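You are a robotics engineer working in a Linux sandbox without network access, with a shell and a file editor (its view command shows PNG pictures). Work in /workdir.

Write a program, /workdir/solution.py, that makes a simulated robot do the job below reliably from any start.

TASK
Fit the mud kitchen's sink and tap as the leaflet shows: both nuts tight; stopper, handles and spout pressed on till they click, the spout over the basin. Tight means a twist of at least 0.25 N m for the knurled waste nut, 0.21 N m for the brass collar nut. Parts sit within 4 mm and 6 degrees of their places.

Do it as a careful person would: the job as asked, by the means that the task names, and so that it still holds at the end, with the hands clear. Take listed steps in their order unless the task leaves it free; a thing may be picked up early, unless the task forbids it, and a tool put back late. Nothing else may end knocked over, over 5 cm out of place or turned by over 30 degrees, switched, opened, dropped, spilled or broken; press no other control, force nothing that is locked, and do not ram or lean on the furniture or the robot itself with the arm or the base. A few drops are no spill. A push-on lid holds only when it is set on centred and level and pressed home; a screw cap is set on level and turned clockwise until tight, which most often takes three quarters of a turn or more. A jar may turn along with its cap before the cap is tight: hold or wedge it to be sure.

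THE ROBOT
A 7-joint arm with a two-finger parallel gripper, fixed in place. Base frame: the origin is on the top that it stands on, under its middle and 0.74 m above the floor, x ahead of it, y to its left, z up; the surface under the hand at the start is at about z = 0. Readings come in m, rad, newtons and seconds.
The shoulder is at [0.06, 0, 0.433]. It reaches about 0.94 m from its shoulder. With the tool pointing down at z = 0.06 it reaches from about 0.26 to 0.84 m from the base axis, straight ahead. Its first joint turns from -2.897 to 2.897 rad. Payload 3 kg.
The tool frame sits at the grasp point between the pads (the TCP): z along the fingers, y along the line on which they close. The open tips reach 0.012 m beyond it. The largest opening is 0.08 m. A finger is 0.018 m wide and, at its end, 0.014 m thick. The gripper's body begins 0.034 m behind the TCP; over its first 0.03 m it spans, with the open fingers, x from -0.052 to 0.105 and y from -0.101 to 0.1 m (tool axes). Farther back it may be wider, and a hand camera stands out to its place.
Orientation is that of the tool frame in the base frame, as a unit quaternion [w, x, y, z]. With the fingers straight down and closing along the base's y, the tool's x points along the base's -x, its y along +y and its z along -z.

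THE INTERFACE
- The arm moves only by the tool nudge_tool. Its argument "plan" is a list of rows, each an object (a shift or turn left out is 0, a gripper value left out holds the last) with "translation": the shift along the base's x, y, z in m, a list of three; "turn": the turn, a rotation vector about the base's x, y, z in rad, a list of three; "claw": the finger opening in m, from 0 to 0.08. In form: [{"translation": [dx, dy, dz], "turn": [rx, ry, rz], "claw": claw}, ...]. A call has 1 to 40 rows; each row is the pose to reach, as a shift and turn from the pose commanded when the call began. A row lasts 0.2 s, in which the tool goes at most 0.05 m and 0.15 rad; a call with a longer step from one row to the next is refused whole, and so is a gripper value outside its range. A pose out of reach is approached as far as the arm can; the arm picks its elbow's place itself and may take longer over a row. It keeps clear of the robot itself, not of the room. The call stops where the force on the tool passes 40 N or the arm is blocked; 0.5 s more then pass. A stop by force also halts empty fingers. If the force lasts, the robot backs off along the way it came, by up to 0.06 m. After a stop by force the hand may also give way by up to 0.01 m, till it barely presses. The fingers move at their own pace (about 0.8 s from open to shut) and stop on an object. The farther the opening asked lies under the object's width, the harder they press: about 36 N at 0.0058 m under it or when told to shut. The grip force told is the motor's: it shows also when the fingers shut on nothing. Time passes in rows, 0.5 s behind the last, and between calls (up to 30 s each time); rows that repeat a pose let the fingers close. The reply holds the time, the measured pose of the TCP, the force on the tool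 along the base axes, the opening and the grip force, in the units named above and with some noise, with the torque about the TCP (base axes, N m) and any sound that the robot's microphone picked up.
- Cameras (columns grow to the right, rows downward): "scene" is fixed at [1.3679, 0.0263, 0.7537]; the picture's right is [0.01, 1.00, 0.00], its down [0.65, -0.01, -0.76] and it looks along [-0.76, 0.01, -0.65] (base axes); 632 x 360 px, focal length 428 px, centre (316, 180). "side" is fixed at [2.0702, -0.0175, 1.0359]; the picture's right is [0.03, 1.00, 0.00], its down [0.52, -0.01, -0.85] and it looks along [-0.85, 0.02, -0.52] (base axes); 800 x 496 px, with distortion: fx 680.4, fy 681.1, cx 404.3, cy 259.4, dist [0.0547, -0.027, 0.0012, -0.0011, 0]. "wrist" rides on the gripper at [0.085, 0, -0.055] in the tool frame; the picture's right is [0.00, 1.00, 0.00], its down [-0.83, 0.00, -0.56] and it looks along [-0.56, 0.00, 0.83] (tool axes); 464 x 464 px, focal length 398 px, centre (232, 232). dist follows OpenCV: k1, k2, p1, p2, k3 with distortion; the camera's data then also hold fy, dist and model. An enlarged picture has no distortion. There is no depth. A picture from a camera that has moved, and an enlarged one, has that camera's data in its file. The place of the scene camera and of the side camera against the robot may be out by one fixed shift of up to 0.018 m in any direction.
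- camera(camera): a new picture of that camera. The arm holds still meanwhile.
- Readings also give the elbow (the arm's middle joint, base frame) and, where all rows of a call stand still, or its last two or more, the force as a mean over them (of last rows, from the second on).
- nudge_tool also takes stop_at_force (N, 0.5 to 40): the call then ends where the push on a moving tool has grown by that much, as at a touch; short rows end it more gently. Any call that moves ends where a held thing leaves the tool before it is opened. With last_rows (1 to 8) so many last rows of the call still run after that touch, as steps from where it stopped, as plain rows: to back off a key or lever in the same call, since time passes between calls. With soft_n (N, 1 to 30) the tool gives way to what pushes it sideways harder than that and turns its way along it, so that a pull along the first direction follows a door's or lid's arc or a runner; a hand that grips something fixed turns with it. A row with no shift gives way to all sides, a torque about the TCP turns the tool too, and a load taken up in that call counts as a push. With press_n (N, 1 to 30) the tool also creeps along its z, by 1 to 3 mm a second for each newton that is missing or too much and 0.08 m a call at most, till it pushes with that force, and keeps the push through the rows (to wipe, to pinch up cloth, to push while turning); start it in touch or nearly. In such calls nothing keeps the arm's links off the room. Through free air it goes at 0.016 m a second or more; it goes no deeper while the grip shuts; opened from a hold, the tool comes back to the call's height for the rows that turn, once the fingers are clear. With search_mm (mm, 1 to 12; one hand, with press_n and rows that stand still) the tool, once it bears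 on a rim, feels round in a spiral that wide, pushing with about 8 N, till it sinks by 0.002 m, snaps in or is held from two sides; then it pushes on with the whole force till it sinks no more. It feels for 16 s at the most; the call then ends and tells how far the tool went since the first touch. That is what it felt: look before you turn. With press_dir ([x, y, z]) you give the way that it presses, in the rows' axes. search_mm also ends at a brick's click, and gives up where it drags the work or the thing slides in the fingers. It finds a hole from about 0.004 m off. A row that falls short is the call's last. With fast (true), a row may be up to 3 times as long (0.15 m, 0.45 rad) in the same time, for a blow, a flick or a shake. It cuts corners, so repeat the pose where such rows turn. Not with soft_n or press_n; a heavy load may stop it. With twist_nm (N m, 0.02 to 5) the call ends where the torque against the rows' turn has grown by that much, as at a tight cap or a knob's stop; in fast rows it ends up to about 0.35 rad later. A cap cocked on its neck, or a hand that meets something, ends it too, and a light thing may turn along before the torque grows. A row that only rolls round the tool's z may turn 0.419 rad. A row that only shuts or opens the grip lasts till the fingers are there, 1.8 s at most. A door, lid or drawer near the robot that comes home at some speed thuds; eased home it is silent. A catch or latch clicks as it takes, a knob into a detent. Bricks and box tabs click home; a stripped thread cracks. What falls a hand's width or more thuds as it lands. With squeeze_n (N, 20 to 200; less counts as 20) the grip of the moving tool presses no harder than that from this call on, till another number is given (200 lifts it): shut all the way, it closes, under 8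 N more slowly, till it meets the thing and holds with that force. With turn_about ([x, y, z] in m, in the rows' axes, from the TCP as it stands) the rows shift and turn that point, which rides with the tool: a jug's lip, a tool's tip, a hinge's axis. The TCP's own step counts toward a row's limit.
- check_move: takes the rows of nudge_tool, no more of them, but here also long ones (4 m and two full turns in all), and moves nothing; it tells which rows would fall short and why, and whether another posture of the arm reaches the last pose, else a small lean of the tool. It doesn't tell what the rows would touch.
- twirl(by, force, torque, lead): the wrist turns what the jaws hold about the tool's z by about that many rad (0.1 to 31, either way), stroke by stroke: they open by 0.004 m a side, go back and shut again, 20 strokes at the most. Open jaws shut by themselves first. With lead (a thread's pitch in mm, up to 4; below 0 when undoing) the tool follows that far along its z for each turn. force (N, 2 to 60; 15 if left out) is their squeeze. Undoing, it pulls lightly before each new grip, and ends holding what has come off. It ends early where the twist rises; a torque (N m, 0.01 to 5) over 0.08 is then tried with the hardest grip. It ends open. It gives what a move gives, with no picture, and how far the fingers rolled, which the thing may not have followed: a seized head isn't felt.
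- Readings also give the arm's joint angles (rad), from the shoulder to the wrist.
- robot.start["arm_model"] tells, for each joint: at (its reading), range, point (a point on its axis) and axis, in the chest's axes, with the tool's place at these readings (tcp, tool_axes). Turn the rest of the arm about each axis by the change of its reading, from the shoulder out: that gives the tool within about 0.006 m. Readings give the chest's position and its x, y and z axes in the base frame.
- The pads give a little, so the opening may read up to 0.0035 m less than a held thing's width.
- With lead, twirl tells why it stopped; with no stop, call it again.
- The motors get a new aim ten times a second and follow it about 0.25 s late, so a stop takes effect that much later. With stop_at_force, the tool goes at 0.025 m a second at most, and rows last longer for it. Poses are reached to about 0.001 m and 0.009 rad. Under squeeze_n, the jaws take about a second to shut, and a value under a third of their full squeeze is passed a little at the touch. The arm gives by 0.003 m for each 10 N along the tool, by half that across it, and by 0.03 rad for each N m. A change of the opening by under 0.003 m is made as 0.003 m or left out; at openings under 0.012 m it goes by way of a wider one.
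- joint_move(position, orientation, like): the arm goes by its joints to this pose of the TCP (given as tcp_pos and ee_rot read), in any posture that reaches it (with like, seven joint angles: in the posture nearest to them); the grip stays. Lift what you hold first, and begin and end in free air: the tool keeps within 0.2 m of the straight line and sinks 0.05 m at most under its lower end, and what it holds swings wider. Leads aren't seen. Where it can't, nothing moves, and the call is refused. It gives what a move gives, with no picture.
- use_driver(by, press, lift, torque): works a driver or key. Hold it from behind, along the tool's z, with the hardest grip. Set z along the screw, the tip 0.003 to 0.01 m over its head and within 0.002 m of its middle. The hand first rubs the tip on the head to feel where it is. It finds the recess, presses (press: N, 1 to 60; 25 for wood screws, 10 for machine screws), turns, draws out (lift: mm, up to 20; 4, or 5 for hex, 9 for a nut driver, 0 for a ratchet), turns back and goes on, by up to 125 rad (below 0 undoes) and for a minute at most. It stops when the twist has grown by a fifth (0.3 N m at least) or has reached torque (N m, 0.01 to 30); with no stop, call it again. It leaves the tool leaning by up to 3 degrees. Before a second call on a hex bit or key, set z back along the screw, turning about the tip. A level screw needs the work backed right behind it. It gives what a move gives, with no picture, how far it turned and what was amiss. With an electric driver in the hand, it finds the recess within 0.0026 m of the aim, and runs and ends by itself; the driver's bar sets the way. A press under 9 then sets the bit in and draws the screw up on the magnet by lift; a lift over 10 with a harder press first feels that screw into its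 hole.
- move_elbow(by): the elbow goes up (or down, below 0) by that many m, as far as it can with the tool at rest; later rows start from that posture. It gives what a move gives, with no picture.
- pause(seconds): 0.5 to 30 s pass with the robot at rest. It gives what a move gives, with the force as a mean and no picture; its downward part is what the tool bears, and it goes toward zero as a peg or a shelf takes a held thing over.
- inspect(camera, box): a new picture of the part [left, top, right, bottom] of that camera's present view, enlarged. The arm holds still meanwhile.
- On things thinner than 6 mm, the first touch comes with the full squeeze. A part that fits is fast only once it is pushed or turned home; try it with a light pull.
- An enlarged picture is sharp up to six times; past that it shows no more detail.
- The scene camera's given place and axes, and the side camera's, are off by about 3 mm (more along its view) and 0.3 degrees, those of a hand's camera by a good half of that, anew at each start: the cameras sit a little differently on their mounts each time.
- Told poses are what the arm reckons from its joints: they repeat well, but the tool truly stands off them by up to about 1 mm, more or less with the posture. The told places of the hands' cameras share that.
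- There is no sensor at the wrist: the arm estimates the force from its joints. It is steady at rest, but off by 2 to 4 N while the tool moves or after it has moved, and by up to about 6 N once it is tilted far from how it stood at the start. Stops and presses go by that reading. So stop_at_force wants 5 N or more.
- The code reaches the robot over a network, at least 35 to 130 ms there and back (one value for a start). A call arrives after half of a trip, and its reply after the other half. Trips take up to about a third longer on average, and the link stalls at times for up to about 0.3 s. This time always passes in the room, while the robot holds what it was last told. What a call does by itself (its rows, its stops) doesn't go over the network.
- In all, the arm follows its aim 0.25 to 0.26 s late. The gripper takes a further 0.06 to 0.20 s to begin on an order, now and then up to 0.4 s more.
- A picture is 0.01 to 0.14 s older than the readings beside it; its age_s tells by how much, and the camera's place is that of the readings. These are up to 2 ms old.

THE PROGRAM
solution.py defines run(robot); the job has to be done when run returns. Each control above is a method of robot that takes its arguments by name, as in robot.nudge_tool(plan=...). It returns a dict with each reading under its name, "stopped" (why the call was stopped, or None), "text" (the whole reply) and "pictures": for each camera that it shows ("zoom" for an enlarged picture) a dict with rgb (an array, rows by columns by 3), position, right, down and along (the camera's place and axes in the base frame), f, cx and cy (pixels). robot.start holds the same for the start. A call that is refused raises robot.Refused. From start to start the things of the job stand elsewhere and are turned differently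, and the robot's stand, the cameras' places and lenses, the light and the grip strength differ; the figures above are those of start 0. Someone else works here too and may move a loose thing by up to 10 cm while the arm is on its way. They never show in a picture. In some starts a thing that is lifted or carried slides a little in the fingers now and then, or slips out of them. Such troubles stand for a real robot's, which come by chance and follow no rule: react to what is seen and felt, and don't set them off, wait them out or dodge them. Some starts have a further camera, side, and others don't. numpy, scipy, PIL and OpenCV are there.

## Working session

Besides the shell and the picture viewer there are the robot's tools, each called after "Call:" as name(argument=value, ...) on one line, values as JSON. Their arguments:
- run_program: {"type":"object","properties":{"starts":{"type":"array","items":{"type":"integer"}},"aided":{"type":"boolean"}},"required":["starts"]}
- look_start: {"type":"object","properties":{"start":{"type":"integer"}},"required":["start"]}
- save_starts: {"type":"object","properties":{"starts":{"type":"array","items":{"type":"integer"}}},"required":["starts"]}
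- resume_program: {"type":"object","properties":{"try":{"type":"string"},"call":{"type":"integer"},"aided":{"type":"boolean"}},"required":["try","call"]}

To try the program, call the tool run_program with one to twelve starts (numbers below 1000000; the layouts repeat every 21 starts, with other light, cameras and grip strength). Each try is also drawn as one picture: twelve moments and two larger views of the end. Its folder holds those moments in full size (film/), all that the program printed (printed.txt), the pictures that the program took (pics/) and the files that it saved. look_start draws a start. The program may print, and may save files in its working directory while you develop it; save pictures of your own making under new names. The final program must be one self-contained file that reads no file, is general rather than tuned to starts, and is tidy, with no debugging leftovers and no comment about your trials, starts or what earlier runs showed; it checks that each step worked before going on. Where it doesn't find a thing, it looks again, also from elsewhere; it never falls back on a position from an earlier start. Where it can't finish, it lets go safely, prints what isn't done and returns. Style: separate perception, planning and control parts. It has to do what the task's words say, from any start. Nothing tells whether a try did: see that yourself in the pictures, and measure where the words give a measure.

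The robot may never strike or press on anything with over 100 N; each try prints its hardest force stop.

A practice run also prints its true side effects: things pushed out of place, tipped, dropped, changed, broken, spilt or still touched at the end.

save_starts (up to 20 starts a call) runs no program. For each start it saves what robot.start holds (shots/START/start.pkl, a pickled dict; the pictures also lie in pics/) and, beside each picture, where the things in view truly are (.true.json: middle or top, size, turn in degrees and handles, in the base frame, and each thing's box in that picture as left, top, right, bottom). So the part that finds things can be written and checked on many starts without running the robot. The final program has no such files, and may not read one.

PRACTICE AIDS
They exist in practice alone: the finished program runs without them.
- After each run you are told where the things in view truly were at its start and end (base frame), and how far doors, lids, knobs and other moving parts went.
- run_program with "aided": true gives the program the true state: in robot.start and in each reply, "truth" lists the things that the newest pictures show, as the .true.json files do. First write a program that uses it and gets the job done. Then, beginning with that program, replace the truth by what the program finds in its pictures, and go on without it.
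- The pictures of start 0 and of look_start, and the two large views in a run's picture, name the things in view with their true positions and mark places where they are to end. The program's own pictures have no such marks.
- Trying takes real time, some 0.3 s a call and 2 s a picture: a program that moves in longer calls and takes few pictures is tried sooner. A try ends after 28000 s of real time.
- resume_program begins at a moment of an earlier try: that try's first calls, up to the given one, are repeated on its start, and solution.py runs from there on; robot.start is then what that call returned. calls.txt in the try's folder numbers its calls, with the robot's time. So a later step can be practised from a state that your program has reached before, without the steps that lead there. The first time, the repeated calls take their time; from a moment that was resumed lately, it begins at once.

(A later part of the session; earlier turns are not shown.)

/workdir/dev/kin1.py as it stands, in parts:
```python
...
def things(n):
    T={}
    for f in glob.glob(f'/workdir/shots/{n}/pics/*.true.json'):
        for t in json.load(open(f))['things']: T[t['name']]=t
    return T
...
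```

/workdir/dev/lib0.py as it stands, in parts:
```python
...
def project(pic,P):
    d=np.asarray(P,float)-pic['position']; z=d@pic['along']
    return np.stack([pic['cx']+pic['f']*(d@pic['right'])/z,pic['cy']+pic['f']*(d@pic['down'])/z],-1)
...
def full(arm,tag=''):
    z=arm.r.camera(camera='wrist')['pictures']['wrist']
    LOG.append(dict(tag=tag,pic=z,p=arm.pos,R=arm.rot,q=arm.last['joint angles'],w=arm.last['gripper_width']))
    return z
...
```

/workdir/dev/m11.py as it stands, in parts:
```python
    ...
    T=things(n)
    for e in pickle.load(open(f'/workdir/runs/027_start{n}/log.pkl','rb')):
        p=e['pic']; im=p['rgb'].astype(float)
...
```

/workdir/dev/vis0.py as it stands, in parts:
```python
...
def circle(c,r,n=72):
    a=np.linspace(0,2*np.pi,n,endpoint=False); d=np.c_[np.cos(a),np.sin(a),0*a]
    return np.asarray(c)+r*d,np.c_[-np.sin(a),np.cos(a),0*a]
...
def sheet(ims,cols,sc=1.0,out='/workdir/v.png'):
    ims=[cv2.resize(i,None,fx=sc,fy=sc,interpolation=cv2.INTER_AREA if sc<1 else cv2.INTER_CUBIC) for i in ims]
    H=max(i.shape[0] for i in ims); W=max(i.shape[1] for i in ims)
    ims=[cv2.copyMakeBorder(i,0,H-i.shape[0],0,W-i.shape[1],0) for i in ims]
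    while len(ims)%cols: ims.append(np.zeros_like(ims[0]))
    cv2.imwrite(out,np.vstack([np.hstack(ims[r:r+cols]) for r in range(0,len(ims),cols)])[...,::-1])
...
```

View /workdir/v.png

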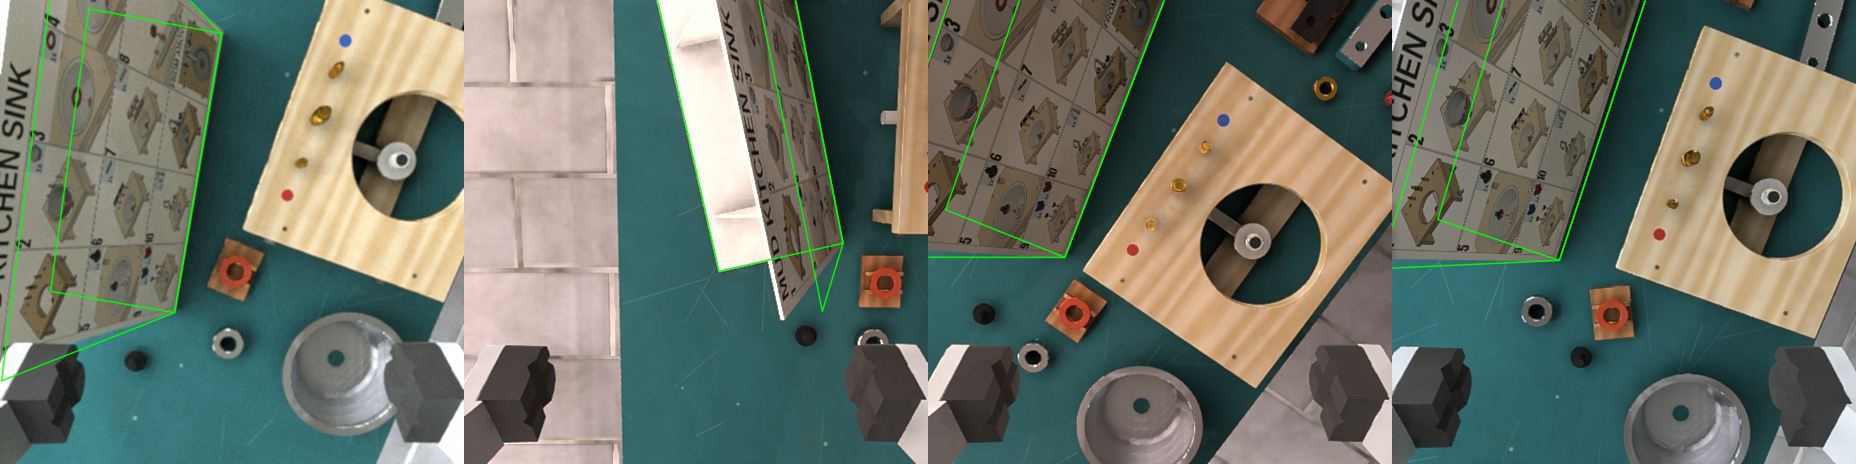

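```bash
cd /workdir; ls; ls dev runs | head -80; cat dev/lib0.py dev/lib1.py
```

```text
dev
m_scene0.png
m_scene1.png
pics
runs
shots
solution.py
start0
tools_show.py
v.png
dev:
c6.npy
e1.py
kin1.py
last.sh
lib0.py
lib1.py
m1.py
m10.py
m11.py
m2.py
m3.py
m4.py
m5.py
m6.py
m7.py
m8.py
m9.py
mont.py
vis0.py

runs:
002_start13
003_start13
004_start6
005_start6
006_start6
007_start6
008_start6
009_start6
010_start6
011_start6
012_start6
013_start6
014_start6
015_start6
016_start6
017_start6
018_start6
019_start6
020_start6
021_start6
022_start6
023_start6
024_start6
025_start6
026_start6
027_start0
027_start1
027_start2
027_start3
027_start4
027_start5
027_start6
027_start7
027_start8
027_start9
import numpy as np, cv2, json, pickle, time
from scipy.spatial.transform import Rotation as Rot

def quat_R(q): return Rot.from_quat([q[1],q[2],q[3],q[0]]).as_matrix()
def R_quat(R):
    q=Rot.from_matrix(R).as_quat(); return [float(q[3]),float(q[0]),float(q[1]),float(q[2])]
def rv(w): return cv2.Rodrigues(np.asarray(w,float))[0]
def logR(R): return Rot.from_matrix(R).as_rotvec()
def Rz(a): return rv([0,0,a])
def Ry(a): return rv([0,a,0])
def wrap(a): return (a+np.pi)%(2*np.pi)-np.pi
DOWN=np.diag([-1.,1,-1])
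def down(yaw,pitch=0.):
    return Rz(yaw)@DOWN@Ry(pitch)
CAM_P=np.array([0.085,0,-0.055]); CAM_A=np.array([-0.5625,0,0.8268])
def say(*a):
    with open('say.txt','a') as f: print(*a,file=f)
class Kin:
    def __init__(s,start):
        m=start['arm_model']; s.q0=np.array(m['at']); s.lim=np.array(m['range'])
        o=np.array(start['chest position']); s.pt=np.array(m['point'])+o; s.ax=np.array(m['axis']); s.ax/=np.linalg.norm(s.ax,axis=1)[:,None]
        s.p0=np.array(m['tcp'])+o; s.R0=quat_R(start['ee_rot']); s.sh=s.pt[0]
    def fk(s,q):
        R=np.eye(3); t=np.zeros(3); A=[];P=[]
        for i in range(7):
            A.append(R@s.ax[i]); P.append(R@s.pt[i]+t)
            Ri=rv(s.ax[i]*(q[i]-s.q0[i])); t=t+R@(s.pt[i]-Ri@s.pt[i]); R=R@Ri
        p=R@s.p0+t; A=np.array(A)
        return p,R@s.R0,np.vstack([np.cross(A,p-np.array(P)).T,A.T])
    def az(s,p): return np.arctan2(p[1]-s.sh[1],p[0]-s.sh[0])
    def ik(s,p,R):
        az=s.az(p); yaw=np.arctan2(-R[0,1],R[1,1]); q7=wrap(az-yaw+0.785)-0.785
        q=np.array([az,0.2,0,2.0,0,0.9,q7]); k=[0,1,3,4,5,6]
        for it in range(40):
            pp,RR,J=s.fk(q); e=np.r_[p-pp,logR(R@RR.T)]
            if np.abs(e).max()<1e-4: return q,np.minimum(q-s.lim[:,0],s.lim[:,1]-q).min()
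            d=np.linalg.solve(J[:,k].T@J[:,k]+1e-4*np.eye(6),J[:,k].T@e); q[k]+=d*min(1,0.4/np.abs(d).max())
        return q,-1.
class Arm:
    def __init__(s,robot):
        s.r=robot; s.last=robot.start; s.sync()
        s.kin=Kin(robot.start) if 'arm_model' in robot.start else None
    def sync(s):
        s.p=np.array(s.last['tcp_pos'],float); s.R=quat_R(s.last['ee_rot'])
    @property
    def pos(s): return np.array(s.last['tcp_pos'],float)
    @property
    def rot(s): return quat_R(s.last['ee_rot'])
    def call(s,name,**k):
        r=getattr(s.r,name)(**k)
        if 'tcp_pos' in r: s.last=r
        return r
    def show(s,tag,p,R):
        r=s.last
        extra=[l[:110] for l in r['text'].split('\n') if l.split(':')[0] not in ('clock','tcp_pos','ee_rot','wrist_force','moment','gripper_width','grasp_force','joint angles','elbow','chest position','chest axes',"joints allow a turn about the tool's z of",'mean force','stops so far')]
        say(tag,np.round(s.pos*1e3,1),'e',np.round((s.pos-p)*1e3,1),'r',np.round(logR(s.rot@R.T)*1e3).astype(int),'F',r['wrist_force'],'M',r['moment'],'w',r['gripper_width'],r['grasp_force'],*extra)
    def go(s,p=None,R=None,claw=None,step=0.04,astep=0.13,hold=0,verbose=True,**k):
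        p=s.p.copy() if p is None else np.array(p,float); R=s.R if R is None else R
        while True:
            d=p-s.p; w=logR(R@s.R.T)
            n=max(1,int(np.ceil(max(np.linalg.norm(d)/step,np.linalg.norm(w)/astep))))
            m=min(n,40-hold)
            rows=[{'translation':(d*i/n).tolist(),'turn':(w*i/n).tolist()} for i in range(1,m+1)]
            rows+=[dict(rows[-1]) for _ in range(hold if m==n else 0)]
            if claw is not None:
                for r in rows: r['claw']=claw
            r=s.call('nudge_tool',plan=rows,**k)
            s.p=s.p+d*m/n; s.R=rv(w*m/n)@s.R
            if r['stopped'] or np.linalg.norm(s.p-s.pos)>0.012:
                s.sync(); break
            if m==n: break
        if verbose: s.show('go',p,R)
        return r
    def jm(s,p,R):
        q,m=s.kin.ik(np.array(p),R)
        if m<0.02: print('unreachable',p,np.round(q,2)); return False
        try: s.call('joint_move',position=[float(x) for x in p],orientation=R_quat(R),like=q.tolist())
        except s.r.Refused as e: print('refused',e); return False
        s.p=np.array(p,float); s.R=R; s.show('jm',p,R); return True
    def look_pose(s,target,dist,yaw,pitch):
        R=down(yaw,pitch); c=np.array(target)-R@CAM_A*dist
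        return c-R@CAM_P,R
def project(pic,P):
    d=np.asarray(P,float)-pic['position']; z=d@pic['along']
    return np.stack([pic['cx']+pic['f']*(d@pic['right'])/z,pic['cy']+pic['f']*(d@pic['down'])/z],-1)
def wcam(arm):
    R=arm.rot
    return dict(position=arm.pos+R@CAM_P,right=R[:,1],along=R@CAM_A,down=np.cross(R@CAM_A,R[:,1]),f=397.8,cx=232,cy=232)
LOG=[]
def zoom(arm,P,half,tag=''):
    pic=wcam(arm)
    u,v=project(pic,P); h=half*pic['f']/((np.array(P)-pic['position'])@pic['along'])
    h=min(h,231); u=np.clip(u,h,464-h); v=np.clip(v,h,464-h)
    z=arm.r.inspect(camera='wrist',box=[int(u-h),int(v-h),int(u-h)+int(2*h),int(v-h)+int(2*h)])['pictures']['zoom']
    LOG.append(dict(tag=tag,pic=z,p=arm.pos,R=arm.rot,q=arm.last['joint angles'],w=arm.last['gripper_width']))
    return z
def full(arm,tag=''):
    z=arm.r.camera(camera='wrist')['pictures']['wrist']
    LOG.append(dict(tag=tag,pic=z,p=arm.pos,R=arm.rot,q=arm.last['joint angles'],w=arm.last['gripper_width']))
    return z
def savelog(): pickle.dump(LOG,open('log.pkl','wb'))
def mk(robot,n=6):
    a=Arm(robot); s=pickle.load(open(f'/workdir/shots/{n}/start.pkl','rb')); a.kin=Kin(s); a.s0=s; return a
def watch(a,P,half,cam='scene'):
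    sc=a.s0['pictures'][cam]; u,v=project(sc,P); h=half*sc['f']/((np.array(P)-sc['position'])@sc['along'])
    H,W=sc['rgb'].shape[:2]
    a.r.inspect(camera=cam,box=[int(max(0,u-h*W/H)),int(max(0,v-h)),int(min(W,u+h*W/H)),int(min(H,v+h))])
def truth(r,name):
    for t in r.get('truth',[]):
        if name in t['name']: say('   truth',t['name'],t['centre'],t['yaw'],t['tilt'],t['foot_top_z'])
def tr(a,name):
    r=a.r.camera(camera='scene'); truth(r,name)
DR=np.array([0.4324,-0.3503,0]); MID=np.array([0.2977,-0.3504,0]); Z=np.array([0,0,1.])
def unit(a): return np.array([np.cos(a),np.sin(a),0])
def where(a,name):
    for cam in ('scene','side','wrist'):
        for t in a.r.camera(camera=cam).get('truth',[]):
            if name in t['name']: return np.array([*t['centre'][:2],0]),np.radians(t['yaw'])
def thing(a,name):
    for cam in ('scene','side','wrist'):
        for t in a.r.camera(camera=cam).get('truth',[]):
            if name in t['name']: return t
def tiltR(az,th): return rv(np.cross(unit(az),Z)*np.radians(th))@down(az+np.pi/2)
def pick(a,name,yaw,ztip,opening,close=0.0,squeeze=None,off=(0,0,0),zs=0.16):
    P,_=where(a,name); R=down(yaw); first=True
    for i in range(3):
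        if first: a.jm(P+off+Z*0.22,R); first=False
        a.go(P+off+Z*(ztip+0.05),R,claw=opening,verbose=False); full(a,name+' above')
        a.go(P+off+Z*(ztip+0.012),step=0.01,hold=1,stop_at_force=8); P2,_=where(a,name)
        if np.linalg.norm(P2-P)<0.002: break
        a.go(a.p+Z*0.05,verbose=False); P=P2
    full(a,name+' pre')
    a.go(claw=close,hold=5,**({'squeeze_n':squeeze} if squeeze else {})); full(a,name+' shut')
    a.go(P+off+Z*zs,step=0.02,hold=1); full(a,name+' lift'); say(thing(a,name))
```

```bash
cd /workdir; cat dev/vis0.py dev/kin1.py dev/e1.py dev/mont.py; cat dev/cam2.py | head -120
```

```text
from lib0 import *
from scipy.optimize import least_squares
from scipy.ndimage import gaussian_filter1d
def corrected(e,c):
    """picture e with camera correction c (shift, turn in the camera's own axes)"""
    p=e['pic']; A=np.c_[p['right'],p['down'],p['along']]; u,_,vt=np.linalg.svd(A); A=u@vt
    B=A@rv(c[3:6]); return dict(p,position=p['position']+A@c[:3],right=B[:,0],down=B[:,1],along=B[:,2])
def circle(c,r,n=72):
    a=np.linspace(0,2*np.pi,n,endpoint=False); d=np.c_[np.cos(a),np.sin(a),0*a]
    return np.asarray(c)+r*d,np.c_[-np.sin(a),np.cos(a),0*a]
def edges(pic,P,T,reach,feat=None):
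    uv=project(pic,P); t=project(pic,P+1e-4*T)-uv; t/=np.linalg.norm(t,axis=1)[:,None]; n=np.c_[-t[:,1],t[:,0]]
    s=np.arange(-reach-3,reach+3.01,0.5); Q=(uv[:,None]+s[None,:,None]*n[:,None]-0.5).astype(np.float32)
    im=pic['rgb'].astype(np.float32)
    if feat: im=feat(im).astype(np.float32)
    pr=cv2.remap(im,Q[...,0],Q[...,1],cv2.INTER_LINEAR,borderMode=cv2.BORDER_REPLICATE)
    g=gaussian_filter1d(pr,2,axis=1,order=1); g=np.linalg.norm(g,axis=2) if g.ndim==3 else np.abs(g)
    g[:,:5]=0; g[:,-5:]=0
    k=g.argmax(1); i=np.arange(len(k)); a,b,c=g[i,k-1],g[i,k],g[i,np.minimum(k+1,len(s)-1)]
    off=s[k]+0.25*(a-c)/np.minimum(a-2*b+c,-1e-6)
    ok=(uv>3).all(1)&(uv<461).all(1)&(b>1)
    return uv+off[:,None]*n,n,ok
def fitcircle(pics,x0,reaches=(25,10,4,3),feat=None,fix=None):
    x=np.array(x0,float)
    for re in reaches:
        obs=[edges(p,*circle(x[:3],x[3]),re,feat) for p in pics]
        def res(y): return np.concatenate([(((project(p,circle(y[:3],y[3])[0])-o[0])*o[1]).sum(1))[o[2]] for p,o in zip(pics,obs)]+([[(y[i]-x0[i])*1e7 for i in fix]] if fix else []))
        r=least_squares(res,x,loss='cauchy',f_scale=re/4,x_scale=1e-3); x=r.x
    return x,np.median(np.abs(r.fun))
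def draw(pic,curves,col=(0,255,0),im=None):
    im=pic['rgb'].copy() if im is None else im
    for P in curves:
        uv=project(pic,P)-0.5
        cv2.polylines(im,[np.round(uv*16).astype(np.int32)],True,col,1,cv2.LINE_AA,4)
    return im
def sheet(ims,cols,sc=1.0,out='/workdir/v.png'):
    ims=[cv2.resize(i,None,fx=sc,fy=sc,interpolation=cv2.INTER_AREA if sc<1 else cv2.INTER_CUBIC) for i in ims]
    H=max(i.shape[0] for i in ims); W=max(i.shape[1] for i in ims)
    ims=[cv2.copyMakeBorder(i,0,H-i.shape[0],0,W-i.shape[1],0) for i in ims]
    while len(ims)%cols: ims.append(np.zeros_like(ims[0]))
    cv2.imwrite(out,np.vstack([np.hstack(ims[r:r+cols]) for r in range(0,len(ims),cols)])[...,::-1])
def blob(pic,P,r,cls):
    im=cv2.GaussianBlur(pic['rgb'].astype(np.float32),(0,0),1.5); R,G,B=im[...,0],im[...,1],im[...,2]
    m={'red':(R>1.45*G)&(R>1.45*B)&(G<1.25*B),'blue':(B>1.3*R)&(B>1.25*G),'drain':(im.mean(2)<75)&(np.abs(R-B)<14)}[cls]
    n,lab,st,ce=cv2.connectedComponentsWithStats(m.astype(np.uint8)); uv=project(pic,P)
    k=min([i for i in range(1,n) if st[i,4]>300],key=lambda i:np.hypot(*(ce[i]-uv)))
    u,v=ce[k]+0.5; d=pic['along']+pic['right']*(u-pic['cx'])/pic['f']+pic['down']*(v-pic['cy'])/pic['f']
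    return pic['position']+d*(P[2]-pic['position'][2])/d[2]
def cam2(e,c):
    p=e['pic']; A=np.c_[p['right'],p['down'],p['along']]; u,_,vt=np.linalg.svd(A); A=u@vt
    B=rv(c[6:9])@A@rv(c[3:6]); return dict(p,position=e['p']+e['R']@(CAM_P+c[:3]),right=B[:,0],down=B[:,1],along=B[:,2])
ca=CAM_A/np.linalg.norm(CAM_A); MOUNT=np.c_[[0,1,0],np.cross(ca,[0,1,0]),ca]
C6=np.array([1.41,0.59,0.48,2.89,1.17,0.63,1.2,-0.31,-0.78])*1e-3; W6=np.array([.68,-.85,1.0])*1e-3
def cam3(p,c=C6,w=W6):
    A=np.c_[p['right'],p['down'],p['along']]; u,_,vt=np.linalg.svd(A); A=rv(c[6:9])@u@vt
    R=A@MOUNT.T; B=A@rv(c[3:6]); tcp=p['position']-w-R@CAM_P
    return dict(p,position=tcp+R@(CAM_P+c[:3]),right=B[:,0],down=B[:,1],along=B[:,2],tcp=tcp,R=R)
def loadpic(run,n):
    import glob
    f=glob.glob(f'/workdir/runs/{run:03d}_*/pics/{n:03d}_*.png')[0]
    d={k:np.array(v) for k,v in json.load(open(f[:-3]+'json')).items()}; d['rgb']=cv2.imread(f)[...,::-1].copy(); return d
def ortho(pic,O,U,V,ur,vr,s):
    u=np.arange(ur[0],ur[1],s); v=np.arange(vr[0],vr[1],s); G=np.array(O)+u[None,:,None]*np.array(U)+v[:,None,None]*np.array(V)
    q=(project(pic,G)-0.5).astype(np.float32); return cv2.remap(pic['rgb'],q[...,0],q[...,1],cv2.INTER_CUBIC)
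def plane(pic,u,v,z):
    d=pic['along']+pic['right']*(u-pic['cx'])/pic['f']+pic['down']*(v-pic['cy'])/pic['f']
    return pic['position']+d*(z-pic['position'][2])/d[2]
from vis0 import *
import glob
def things(n):
    T={}
    for f in glob.glob(f'/workdir/shots/{n}/pics/*.true.json'):
        for t in json.load(open(f))['things']: T[t['name']]=t
    return T
def skew(v): return np.array([[0,-v[2],v[1]],[v[2],0,-v[0]],[-v[1],v[0],0]])
class K7(Kin):
    def fkb(s,q):
        n=len(q); R=np.tile(np.eye(3),(n,1,1)); t=np.zeros((n,3)); A=np.empty((n,7,3)); P=np.empty((n,7,3))
        for i in range(7):
            A[:,i]=R@s.ax[i]; P[:,i]=R@s.pt[i]+t
            K=skew(s.ax[i]); d=(q[:,i]-s.q0[i])[:,None,None]; Ri=np.eye(3)+np.sin(d)*K+(1-np.cos(d))*(K@K)
            R=R@Ri; t=P[:,i]-R@s.pt[i]
        return R@s.p0+t,R@s.R0,A,P
    def ikb(s,p,R,q,its=60,fix=None):
        q=q.copy()
        for it in range(its):
            pp,RR,A,P=s.fkb(q); J=np.concatenate([np.cross(A,pp[:,None]-P),A],2).transpose(0,2,1)
            if fix is not None: J[:,:,fix]=0
            e=np.c_[p-pp,Rot.from_matrix(R@RR.transpose(0,2,1)).as_rotvec()]
            d=(J.transpose(0,2,1)@np.linalg.solve(J@J.transpose(0,2,1)+1e-4*np.eye(6),e[...,None]))[...,0]
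            q=np.clip(q+d*np.minimum(1,0.3/np.abs(d).max(1,keepdims=True).clip(1e-9)),*s.lim.T)
        return q,np.abs(e).max(1)<1e-3
def segd(a,b,c,d):
    t=np.linspace(0,1,12)[:,None]; X=a+(b-a)*t; Y=c+(d-c)*np.linspace(0,1,40)[:,None]
    return np.linalg.norm(X[:,None]-Y,axis=2).min()
if __name__=='__main__':
  rng=np.random.default_rng(0)
  for n in (6,19,17):
    s=pickle.load(open(f'/workdir/shots/{n}/start.pkl','rb')); k=K7(s); T=things(n); sp=T['swan neck spout']; g=T['black tap gasket']
    ya=np.radians(g['yaw']); u=np.array([np.cos(ya),np.sin(ya),0]); d=np.array(sp['centre'])-g['centre']
    if d@u<0: u=-u
    ris=np.array(sp['centre'])+u*0.0405; ris[2]=0.092
    for side in (0,1):
        R=down(np.arctan2(-u[1],-u[0])+np.pi*side)
        q,ok=k.ikb(ris,R,rng.uniform(*k.lim.T,(300,7)),100); q=q[ok]; pp,RR,A,P=k.fkb(q)
        m=np.minimum(q-k.lim[:,0],k.lim[:,1]-q).min(1)
        print(n,'side',side,len(q)); seen=[]
        for i in np.argsort(-m):
            if any(np.abs(P[i,3]-x).max()<0.1 for x in seen) or m[i]<0.03: continue
            seen.append(P[i,3])
            print('  ',np.round(q[i],2),'m %.2f'%m[i],'elbow',np.round(P[i,3],2),'W',np.round(P[i,4],2),'post %.2f'%segd(P[i,3],P[i,4],np.array([-.17,.17,0]),np.array([-.17,.17,1.2])),'col %.2f'%segd(P[i,4],P[i,6],np.array([.06,0,0.1]),np.array([.06,0,.433])))
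def run(robot):
    a=Arm(robot); sh=a.kin.sh*[1,1,0]
    a.go([*a.p[:2],0.45],verbose=False)
    first=True
    for az in (-70,-35,0,35,70,105):
        y=np.radians(az); R=down(y,0.5); c=sh+unit(y)*0.50+Z*0.60
        if first: a.jm(c-R@CAM_P,R); first=False
        else: a.go(c-R@CAM_P,R,step=0.048,astep=0.14,hold=1)
        full(a,str(az))
    savelog()
import sys,cv2,numpy as np
# mont.py cols scale files...
cols=int(sys.argv[1]); sc=float(sys.argv[2]); fs=sys.argv[3:]
ims=[]
for f in fs:
    im=cv2.imread(f); im=cv2.resize(im,None,fx=sc,fy=sc,interpolation=cv2.INTER_AREA if sc<1 else cv2.INTER_CUBIC)
    cv2.putText(im,f.split('/')[-1][:-4],(3,14),0,0.5,(0,255,255),1); ims.append(im)
H=max(i.shape[0] for i in ims); W=max(i.shape[1] for i in ims)
ims=[cv2.copyMakeBorder(i,0,H-i.shape[0],0,W-i.shape[1],0) for i in ims]
while len(ims)%cols: ims.append(np.zeros_like(ims[0]))
cv2.imwrite('/workdir/v.png',np.vstack([np.hstack(ims[r:r+cols]) for r in range(0,len(ims),cols)]))cat: dev/cam2.py: No such file or directory
```

```bash
cd /workdir; ls start0/pics shots/0 shots/0/pics; python - <<'E'
import pickle,json
s=pickle.load(open('shots/0/start.pkl','rb'))
print(s.keys()); print(s['text'][:3000])
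for k,v in s['pictures'].items(): print(k,{a:(b if a!='rgb' else b.shape) for a,b in v.items()})
print(s['arm_model'])
print(open('shots/0/pics/000_scene.true.json').read()[:3000])
E
```

```text
shots/0:
pics
start.pkl

shots/0/pics:
000_scene.json
000_scene.png
000_scene.true.json
000_side.json
000_side.png
000_side.true.json
000_wrist.json
000_wrist.png
000_wrist.true.json

start0/pics:
000_scene.json
000_scene.png
000_side.json
000_side.png
000_wrist.json
000_wrist.png
dict_keys(['stopped', 'text', 'clock', 'tcp_pos', 'ee_rot', 'wrist_force', 'moment', 'gripper_width', 'grasp_force', 'joint angles', 'elbow', 'chest position', 'chest axes', 'pictures', 'arm_model'])
clock: 0.0
tcp_pos: [0.357, 0.3476, 0.3149]
ee_rot: [0.0, 0.0, 1.0, 0.0]
wrist_force: [0.0, 0.0, 0.0]
moment: [0.0, 0.0, 0.0]
gripper_width: 0.08
grasp_force: 0.0
joint angles: [0.822, -0.091, 0.042, 2.512, 0.005, 0.721, 0.86]
elbow: [0.0941, 0.0411, 0.755]
chest position: [-0.0001, 0.0001, 0.4332]
chest axes: [[1.0, 0.0, 0.0], [0.0, 1.0, 0.0], [0.0, 0.0, 1.0]]
scene {'position': array([1.3679, 0.0263, 0.7537]), 'right': array([0.0131, 0.9999, 0.    ]), 'down': array([ 0.6471, -0.0085, -0.7624]), 'along': array([-0.7623,  0.01  , -0.6471]), 'f': 428.5, 'cx': 316.0, 'cy': 180.0, 'age_s': 0.123, 'rgb': (360, 632, 3)}
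wrist {'position': array([0.2731, 0.3474, 0.3705]), 'right': array([-2.0e-04,  1.0e+00, -1.2e-03]), 'down': array([0.8267, 0.0009, 0.5625]), 'along': array([ 0.5625, -0.0009, -0.8267]), 'f': 397.8, 'cx': 232.0, 'cy': 232.0, 'age_s': 0.127, 'rgb': (464, 464, 3)}
side {'position': array([ 2.0702, -0.0175,  1.0359]), 'right': array([0.0279, 0.9996, 0.    ]), 'down': array([ 0.5206, -0.0145, -0.8537]), 'along': array([-0.8533,  0.0238, -0.5208]), 'f': 680.4, 'cx': 404.3, 'cy': 259.4, 'fy': 681.1, 'dist': array([ 0.0547, -0.027 ,  0.0012, -0.0011,  0.    ]), 'model': 'radial', 'age_s': 0.116, 'rgb': (496, 800, 3)}
{'at': [0.8224, -0.09146, 0.04154, 2.51066, 0.00506, 0.72169, 0.85975], 'range': [[-2.86234, 2.86234], [-1.72788, 1.72788], [-2.86234, 2.86234], [0.10472, 3.03687], [-2.86234, 2.86234], [-0.57596, 3.12414], [-3.64774, 2.07694]], 'point': [[0.06, 0.0, 0.0], [0.06, 0.0, 0.0], [0.0404, -0.0211, 0.3147], [0.0937, 0.0413, 0.3222], [0.2995, 0.2808, 0.0887], [0.2995, 0.2808, 0.0887], [0.357, 0.3475, -0.0183]], 'axis': [[0.0, 0.0, 1.0], [-0.7328, 0.6804, 0.0], [-0.0621, -0.0669, 0.9958], [-0.7603, 0.6495, -0.0038], [0.4316, 0.5008, -0.7503], [-0.7578, 0.6524, -0.0004], [0.0007, 0.0002, -1.0]], 'slides': [False, False, False, False, False, False, False], 'tcp': [0.357, 0.3476, -0.1183], 'tool_axes': [[-1.0, -0.0002, -0.0007], [-0.0002, 1.0, 0.0002], [0.0007, 0.0002, -1.0]]}
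{"time_s": 0.0, "things": [{"name": "small steel basin", "centre": [0.781, -0.14, 0.031], "size": [0.182, 0.182, 0.061], "yaw": 110.0, "tilt": 0, "foot_top_z": [0.0, 0.061], "box": [185, 224, 274, 298]}, {"name": "red waste seal", "centre": [0.585, -0.215, 0.018], "size": [0.048, 0.048, 0.004], "yaw": 102.0, "tilt": 0, "foot_top_z": [0.016, 0.02], "box": [203, 198, 223, 212]}, {"name": "black tap gasket", "centre": [0.225, 0.234, 0.023], "size": [0.16, 0.038, 0.005], "yaw": 144.0, "tilt": 0, "foot_top_z": [0.02, 0.025], "box": [358, 109, 394, 137]}, {"name": "chrome tap bridge", "centre": [0.345, 0.259, 0.01], "size": [0.16, 0.038, 0.02], "yaw": 130.0, "tilt": 0, "foot_top_z": [0.0, 0.02], "box": [374, 133, 413, 157]}, {"name": "knurled waste nut", "centre": [0.656, -0.338, 0.009], "size": [0.046, 0.046, 0.018], "yaw": 125.0, "tilt": 0, "foot_top_z": [0.0, 0.018], "box": [145, 220, 167, 239]}, {"name": "black sink stopper", "centre": [0.641, -0.425, 0.015], "size": [0.034, 0.034, 0.029], "yaw": 119.0, "tilt": 0, "foot_top_z": [0.0, 0.029], "box": [113, 217, 129, 231]}, {"name": "brass collar nut", "centre": [0.462, 0.253, 0.007], "size": [0.032, 0.032, 0.013], "yaw": 104.0, "tilt": 0, "foot_top_z": [0.0, 0.013], "box": [391, 170, 400, 181]}, {"name": "red tap handle", "centre": [0.438, 0.324, 0.013], "size": [0.044, 0.044, 0.026], "yaw": 130.0, "tilt": 0, "foot_top_z": [0.0, 0.026], "box": [411, 160, 426, 173]}, {"name": "blue tap handle", "centre": [0.285, 0.379, 0.013], "size": [0.044, 0.044, 0.026], "yaw": 152.0, "tilt": 0, "foot_top_z": [0.0, 0.026], "box": [419, 129, 434, 141]}, {"name": "swan neck spout", "centre": [0.149, 0.23, 0.069], "size": [0.024, 0.107, 0.116], "yaw": 54.0, "tilt": 2, "foot_top_z": [0.01, 0.128], "box": [364, 80, 382, 109]}, {"name": "tap parts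 board", "centre": [0.197, 0.229, 0.015], "size": [0.21, 0.1, 0.03], "yaw": 144.0, "tilt": 0, "foot_top_z": [0.0, 0.031], "box": [342, 103, 402, 144]}]}
```

View /workdir/start0/pics/000_side.png

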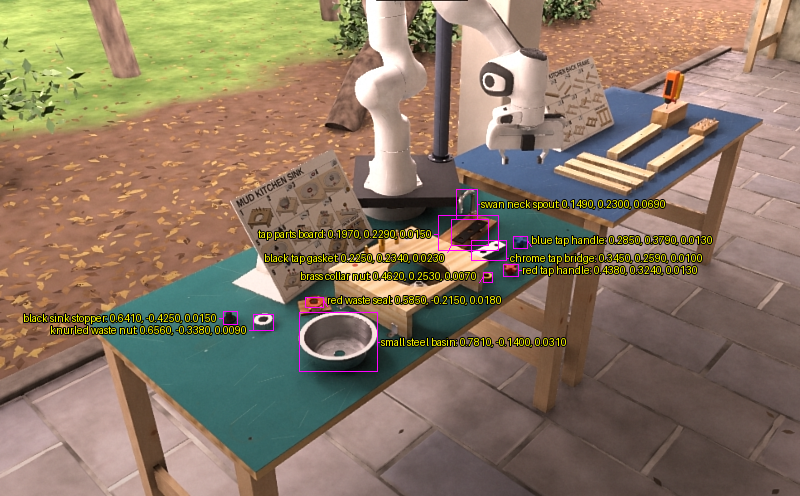

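```bash
cd /workdir; python dev/mont.py 3 1.0 runs/027_start0/pics/00[1-6]*wrist.png; ls runs/027_start0 runs/027_start0/pics; cat runs/027_start0/calls.txt | head -20
```

```text
runs/027_start0:
calls.txt
film
film.png
log.pkl
pics
printed.txt
say.txt
solution.py

runs/027_start0/pics:
000_scene.json
000_scene.png
000_side.json
000_side.png
000_wrist.json
000_wrist.png
004_wrist.json
004_wrist.png
006_wrist.json
006_wrist.png
009_wrist.json
009_wrist.png
011_wrist.json
011_wrist.png
014_wrist.json
014_wrist.png
016_wrist.json
016_wrist.png
1 1.4 s nudge_tool
2 5.4 s joint_move
3 5.4 s camera
4 7.7 s nudge_tool
5 7.8 s camera
6 10.7 s nudge_tool
7 10.7 s camera
8 12.9 s nudge_tool
9 12.9 s camera
10 15.8 s nudge_tool
11 15.8 s camera
12 18.0 s nudge_tool
13 18.1 s camera
```

View /workdir/v.png

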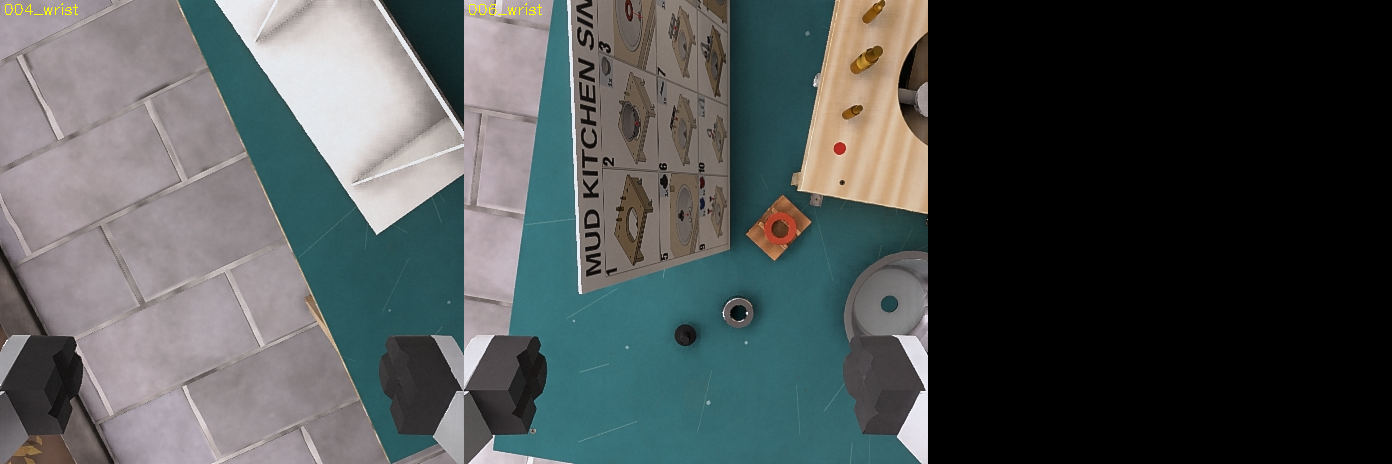

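```bash
cd /workdir; python - <<'E'
import sys; sys.path.insert(0,'dev')
from kin1 import *
names=set()
for n in range(20):
    T=things(n); names|=set(T)
print(names)
T=things(6)
for k,v in T.items(): print(k,{a:b for a,b in v.items() if a not in('name','box')})
E
cat runs/025_start6/printed.txt | tail -30; ls runs/025_start6
```

```text
{'red waste seal', 'knurled waste nut', 'brass collar nut', 'chrome tap bridge', 'swan neck spout', 'tap parts board', 'black tap gasket', 'black sink stopper', 'red tap handle', 'blue tap handle', 'ribbed seal rest', 'leaflet', 'small steel basin'}
small steel basin {'centre': [0.474, -0.654, 0.031], 'size': [0.182, 0.182, 0.061], 'yaw': 86.0, 'tilt': 0, 'foot_top_z': [0.0, 0.061]}
red waste seal {'centre': [0.289, -0.59, 0.018], 'size': [0.048, 0.048, 0.004], 'yaw': 98.0, 'tilt': 0, 'foot_top_z': [0.016, 0.02]}
black tap gasket {'centre': [0.292, -0.055, 0.023], 'size': [0.16, 0.038, 0.005], 'yaw': 82.0, 'tilt': 0, 'foot_top_z': [0.02, 0.025]}
chrome tap bridge {'centre': [0.396, 0.01, 0.01], 'size': [0.16, 0.038, 0.02], 'yaw': 95.0, 'tilt': 0, 'foot_top_z': [0.0, 0.02]}
knurled waste nut {'centre': [0.259, -0.696, 0.009], 'size': [0.046, 0.046, 0.018], 'yaw': 88.0, 'tilt': 0, 'foot_top_z': [0.0, 0.018]}
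black sink stopper {'centre': [0.333, -0.673, 0.015], 'size': [0.034, 0.034, 0.029], 'yaw': 124.0, 'tilt': 0, 'foot_top_z': [0.0, 0.029]}
brass collar nut {'centre': [0.517, -0.129, 0.007], 'size': [0.032, 0.032, 0.013], 'yaw': 101.0, 'tilt': 0, 'foot_top_z': [0.0, 0.013]}
red tap handle {'centre': [0.483, -0.052, 0.013], 'size': [0.044, 0.044, 0.026], 'yaw': 47.0, 'tilt': 0, 'foot_top_z': [0.0, 0.026]}
blue tap handle {'centre': [0.524, 0.028, 0.013], 'size': [0.044, 0.044, 0.026], 'yaw': 120.0, 'tilt': 0, 'foot_top_z': [0.0, 0.026]}
swan neck spout {'centre': [0.252, 0.01, 0.069], 'size': [0.024, 0.107, 0.116], 'yaw': -8.0, 'tilt': 2, 'foot_top_z': [0.01, 0.128]}
leaflet {'centre': [0.065, -0.417, 0.133], 'size': [0.42, 0.193, 0.265], 'yaw': 100.0, 'tilt': 0, 'foot_top_z': [0.0, 0.265]}
ribbed seal rest {'centre': [0.289, -0.59, 0.008], 'size': [0.08, 0.06, 0.016], 'yaw': 98.0, 'tilt': 0, 'foot_top_z': [0.0, 0.016]}
calls.txt
film
film.png
log.pkl
pics
printed.txt
say.txt
solution.py
```

```bash
cd /workdir; python dev/mont.py 3 1.0 runs/027_start3/pics/0{04,06,09,11,14,16}_wrist.png
```

```text
[ WARN:0@0.008] global loadsave.cpp:275 findDecoder imread_('runs/027_start3/pics/004_wrist.png'): can't open/read file: check file path/integrity
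Traceback (most recent call last):
  File "/workdir/dev/mont.py", line 6, in <module>
    im=cv2.imread(f); im=cv2.resize(im,None,fx=sc,fy=sc,interpolation=cv2.INTER_AREA if sc<1 else cv2.INTER_CUBIC)
                         ~~~~~~~~~~^^^^^^^^^^^^^^^^^^^^^^^^^^^^^^^^^^^^^^^^^^^^^^^^^^^^^^^^^^^^^^^^^^^^^^^^^^^^^^^
cv2.error: OpenCV(4.12.0) /io/opencv/modules/imgproc/src/resize.cpp:4208: error: (-215:Assertion failed) !ssize.empty() in function 'resize'
```

View /workdir/v.png

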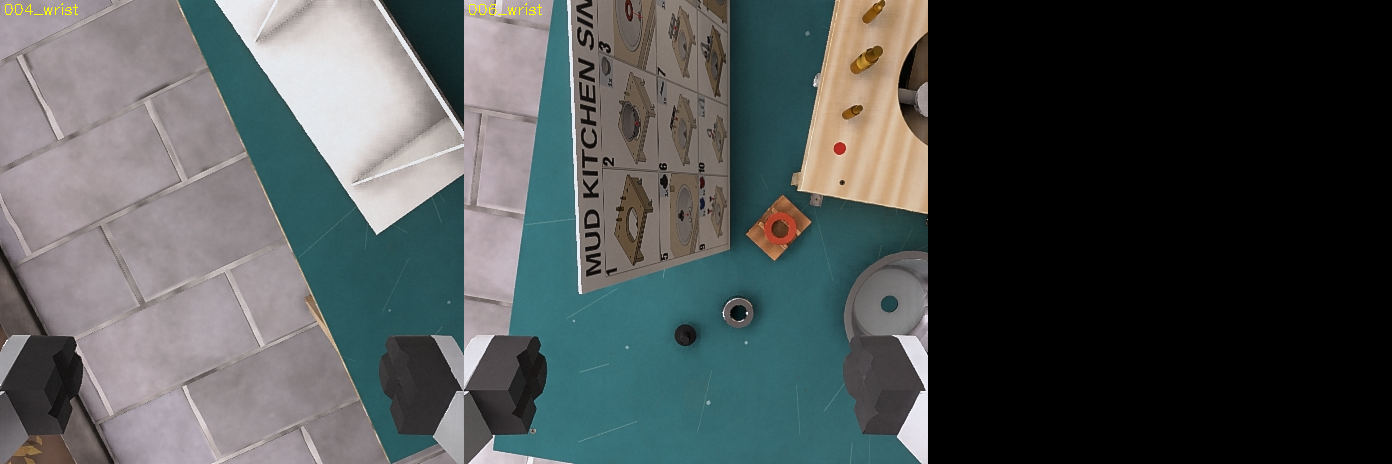

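```bash
cd /workdir; cat > dev/n1.py <<'E'
import sys; sys.path.insert(0,'/workdir/dev')
from kin1 import *
ims=[]
for n in range(10):
    L=pickle.load(open(f'/workdir/runs/027_start{n}/log.pkl','rb'))
    s=0.004; xs=np.arange(-0.35,1.05,s); ys=np.arange(1.0,-1.0,-s)
    G=np.stack([*np.meshgrid(xs,ys),np.zeros((len(ys),len(xs)))+0.02],-1)
    out=np.zeros(G.shape,np.uint8); best=np.full(G.shape[:2],1e9)
    for e in L:
        p=e['pic']; uv=project(p,G); d=np.hypot(uv[...,0]-232,(uv[...,1]-232)*0.3)
        ok=(uv>0).all(-1)&(uv<463).all(-1)&(d<best)&((G-p['position'])@p['along']>0)
        im=cv2.remap(p['rgb'],uv[...,0].astype(np.float32),uv[...,1].astype(np.float32),cv2.INTER_AREA)
        out[ok]=im[ok]; best[ok]=d[ok]
    f=lambda x,y:(int((x+0.35)/s),int((1.0-y)/s))
    cv2.circle(out,f(0.06,0),20,(255,255,0),1); cv2.rectangle(out,f(-.21,-.13),f(.14,.22),(255,255,0),1)
    cv2.putText(out,str(n),(5,20),0,0.7,(255,255,0),2)
    ims.append(out)
sheet(ims,5,1.0)
E
python dev/n1.py
```

```text
(no output)
```

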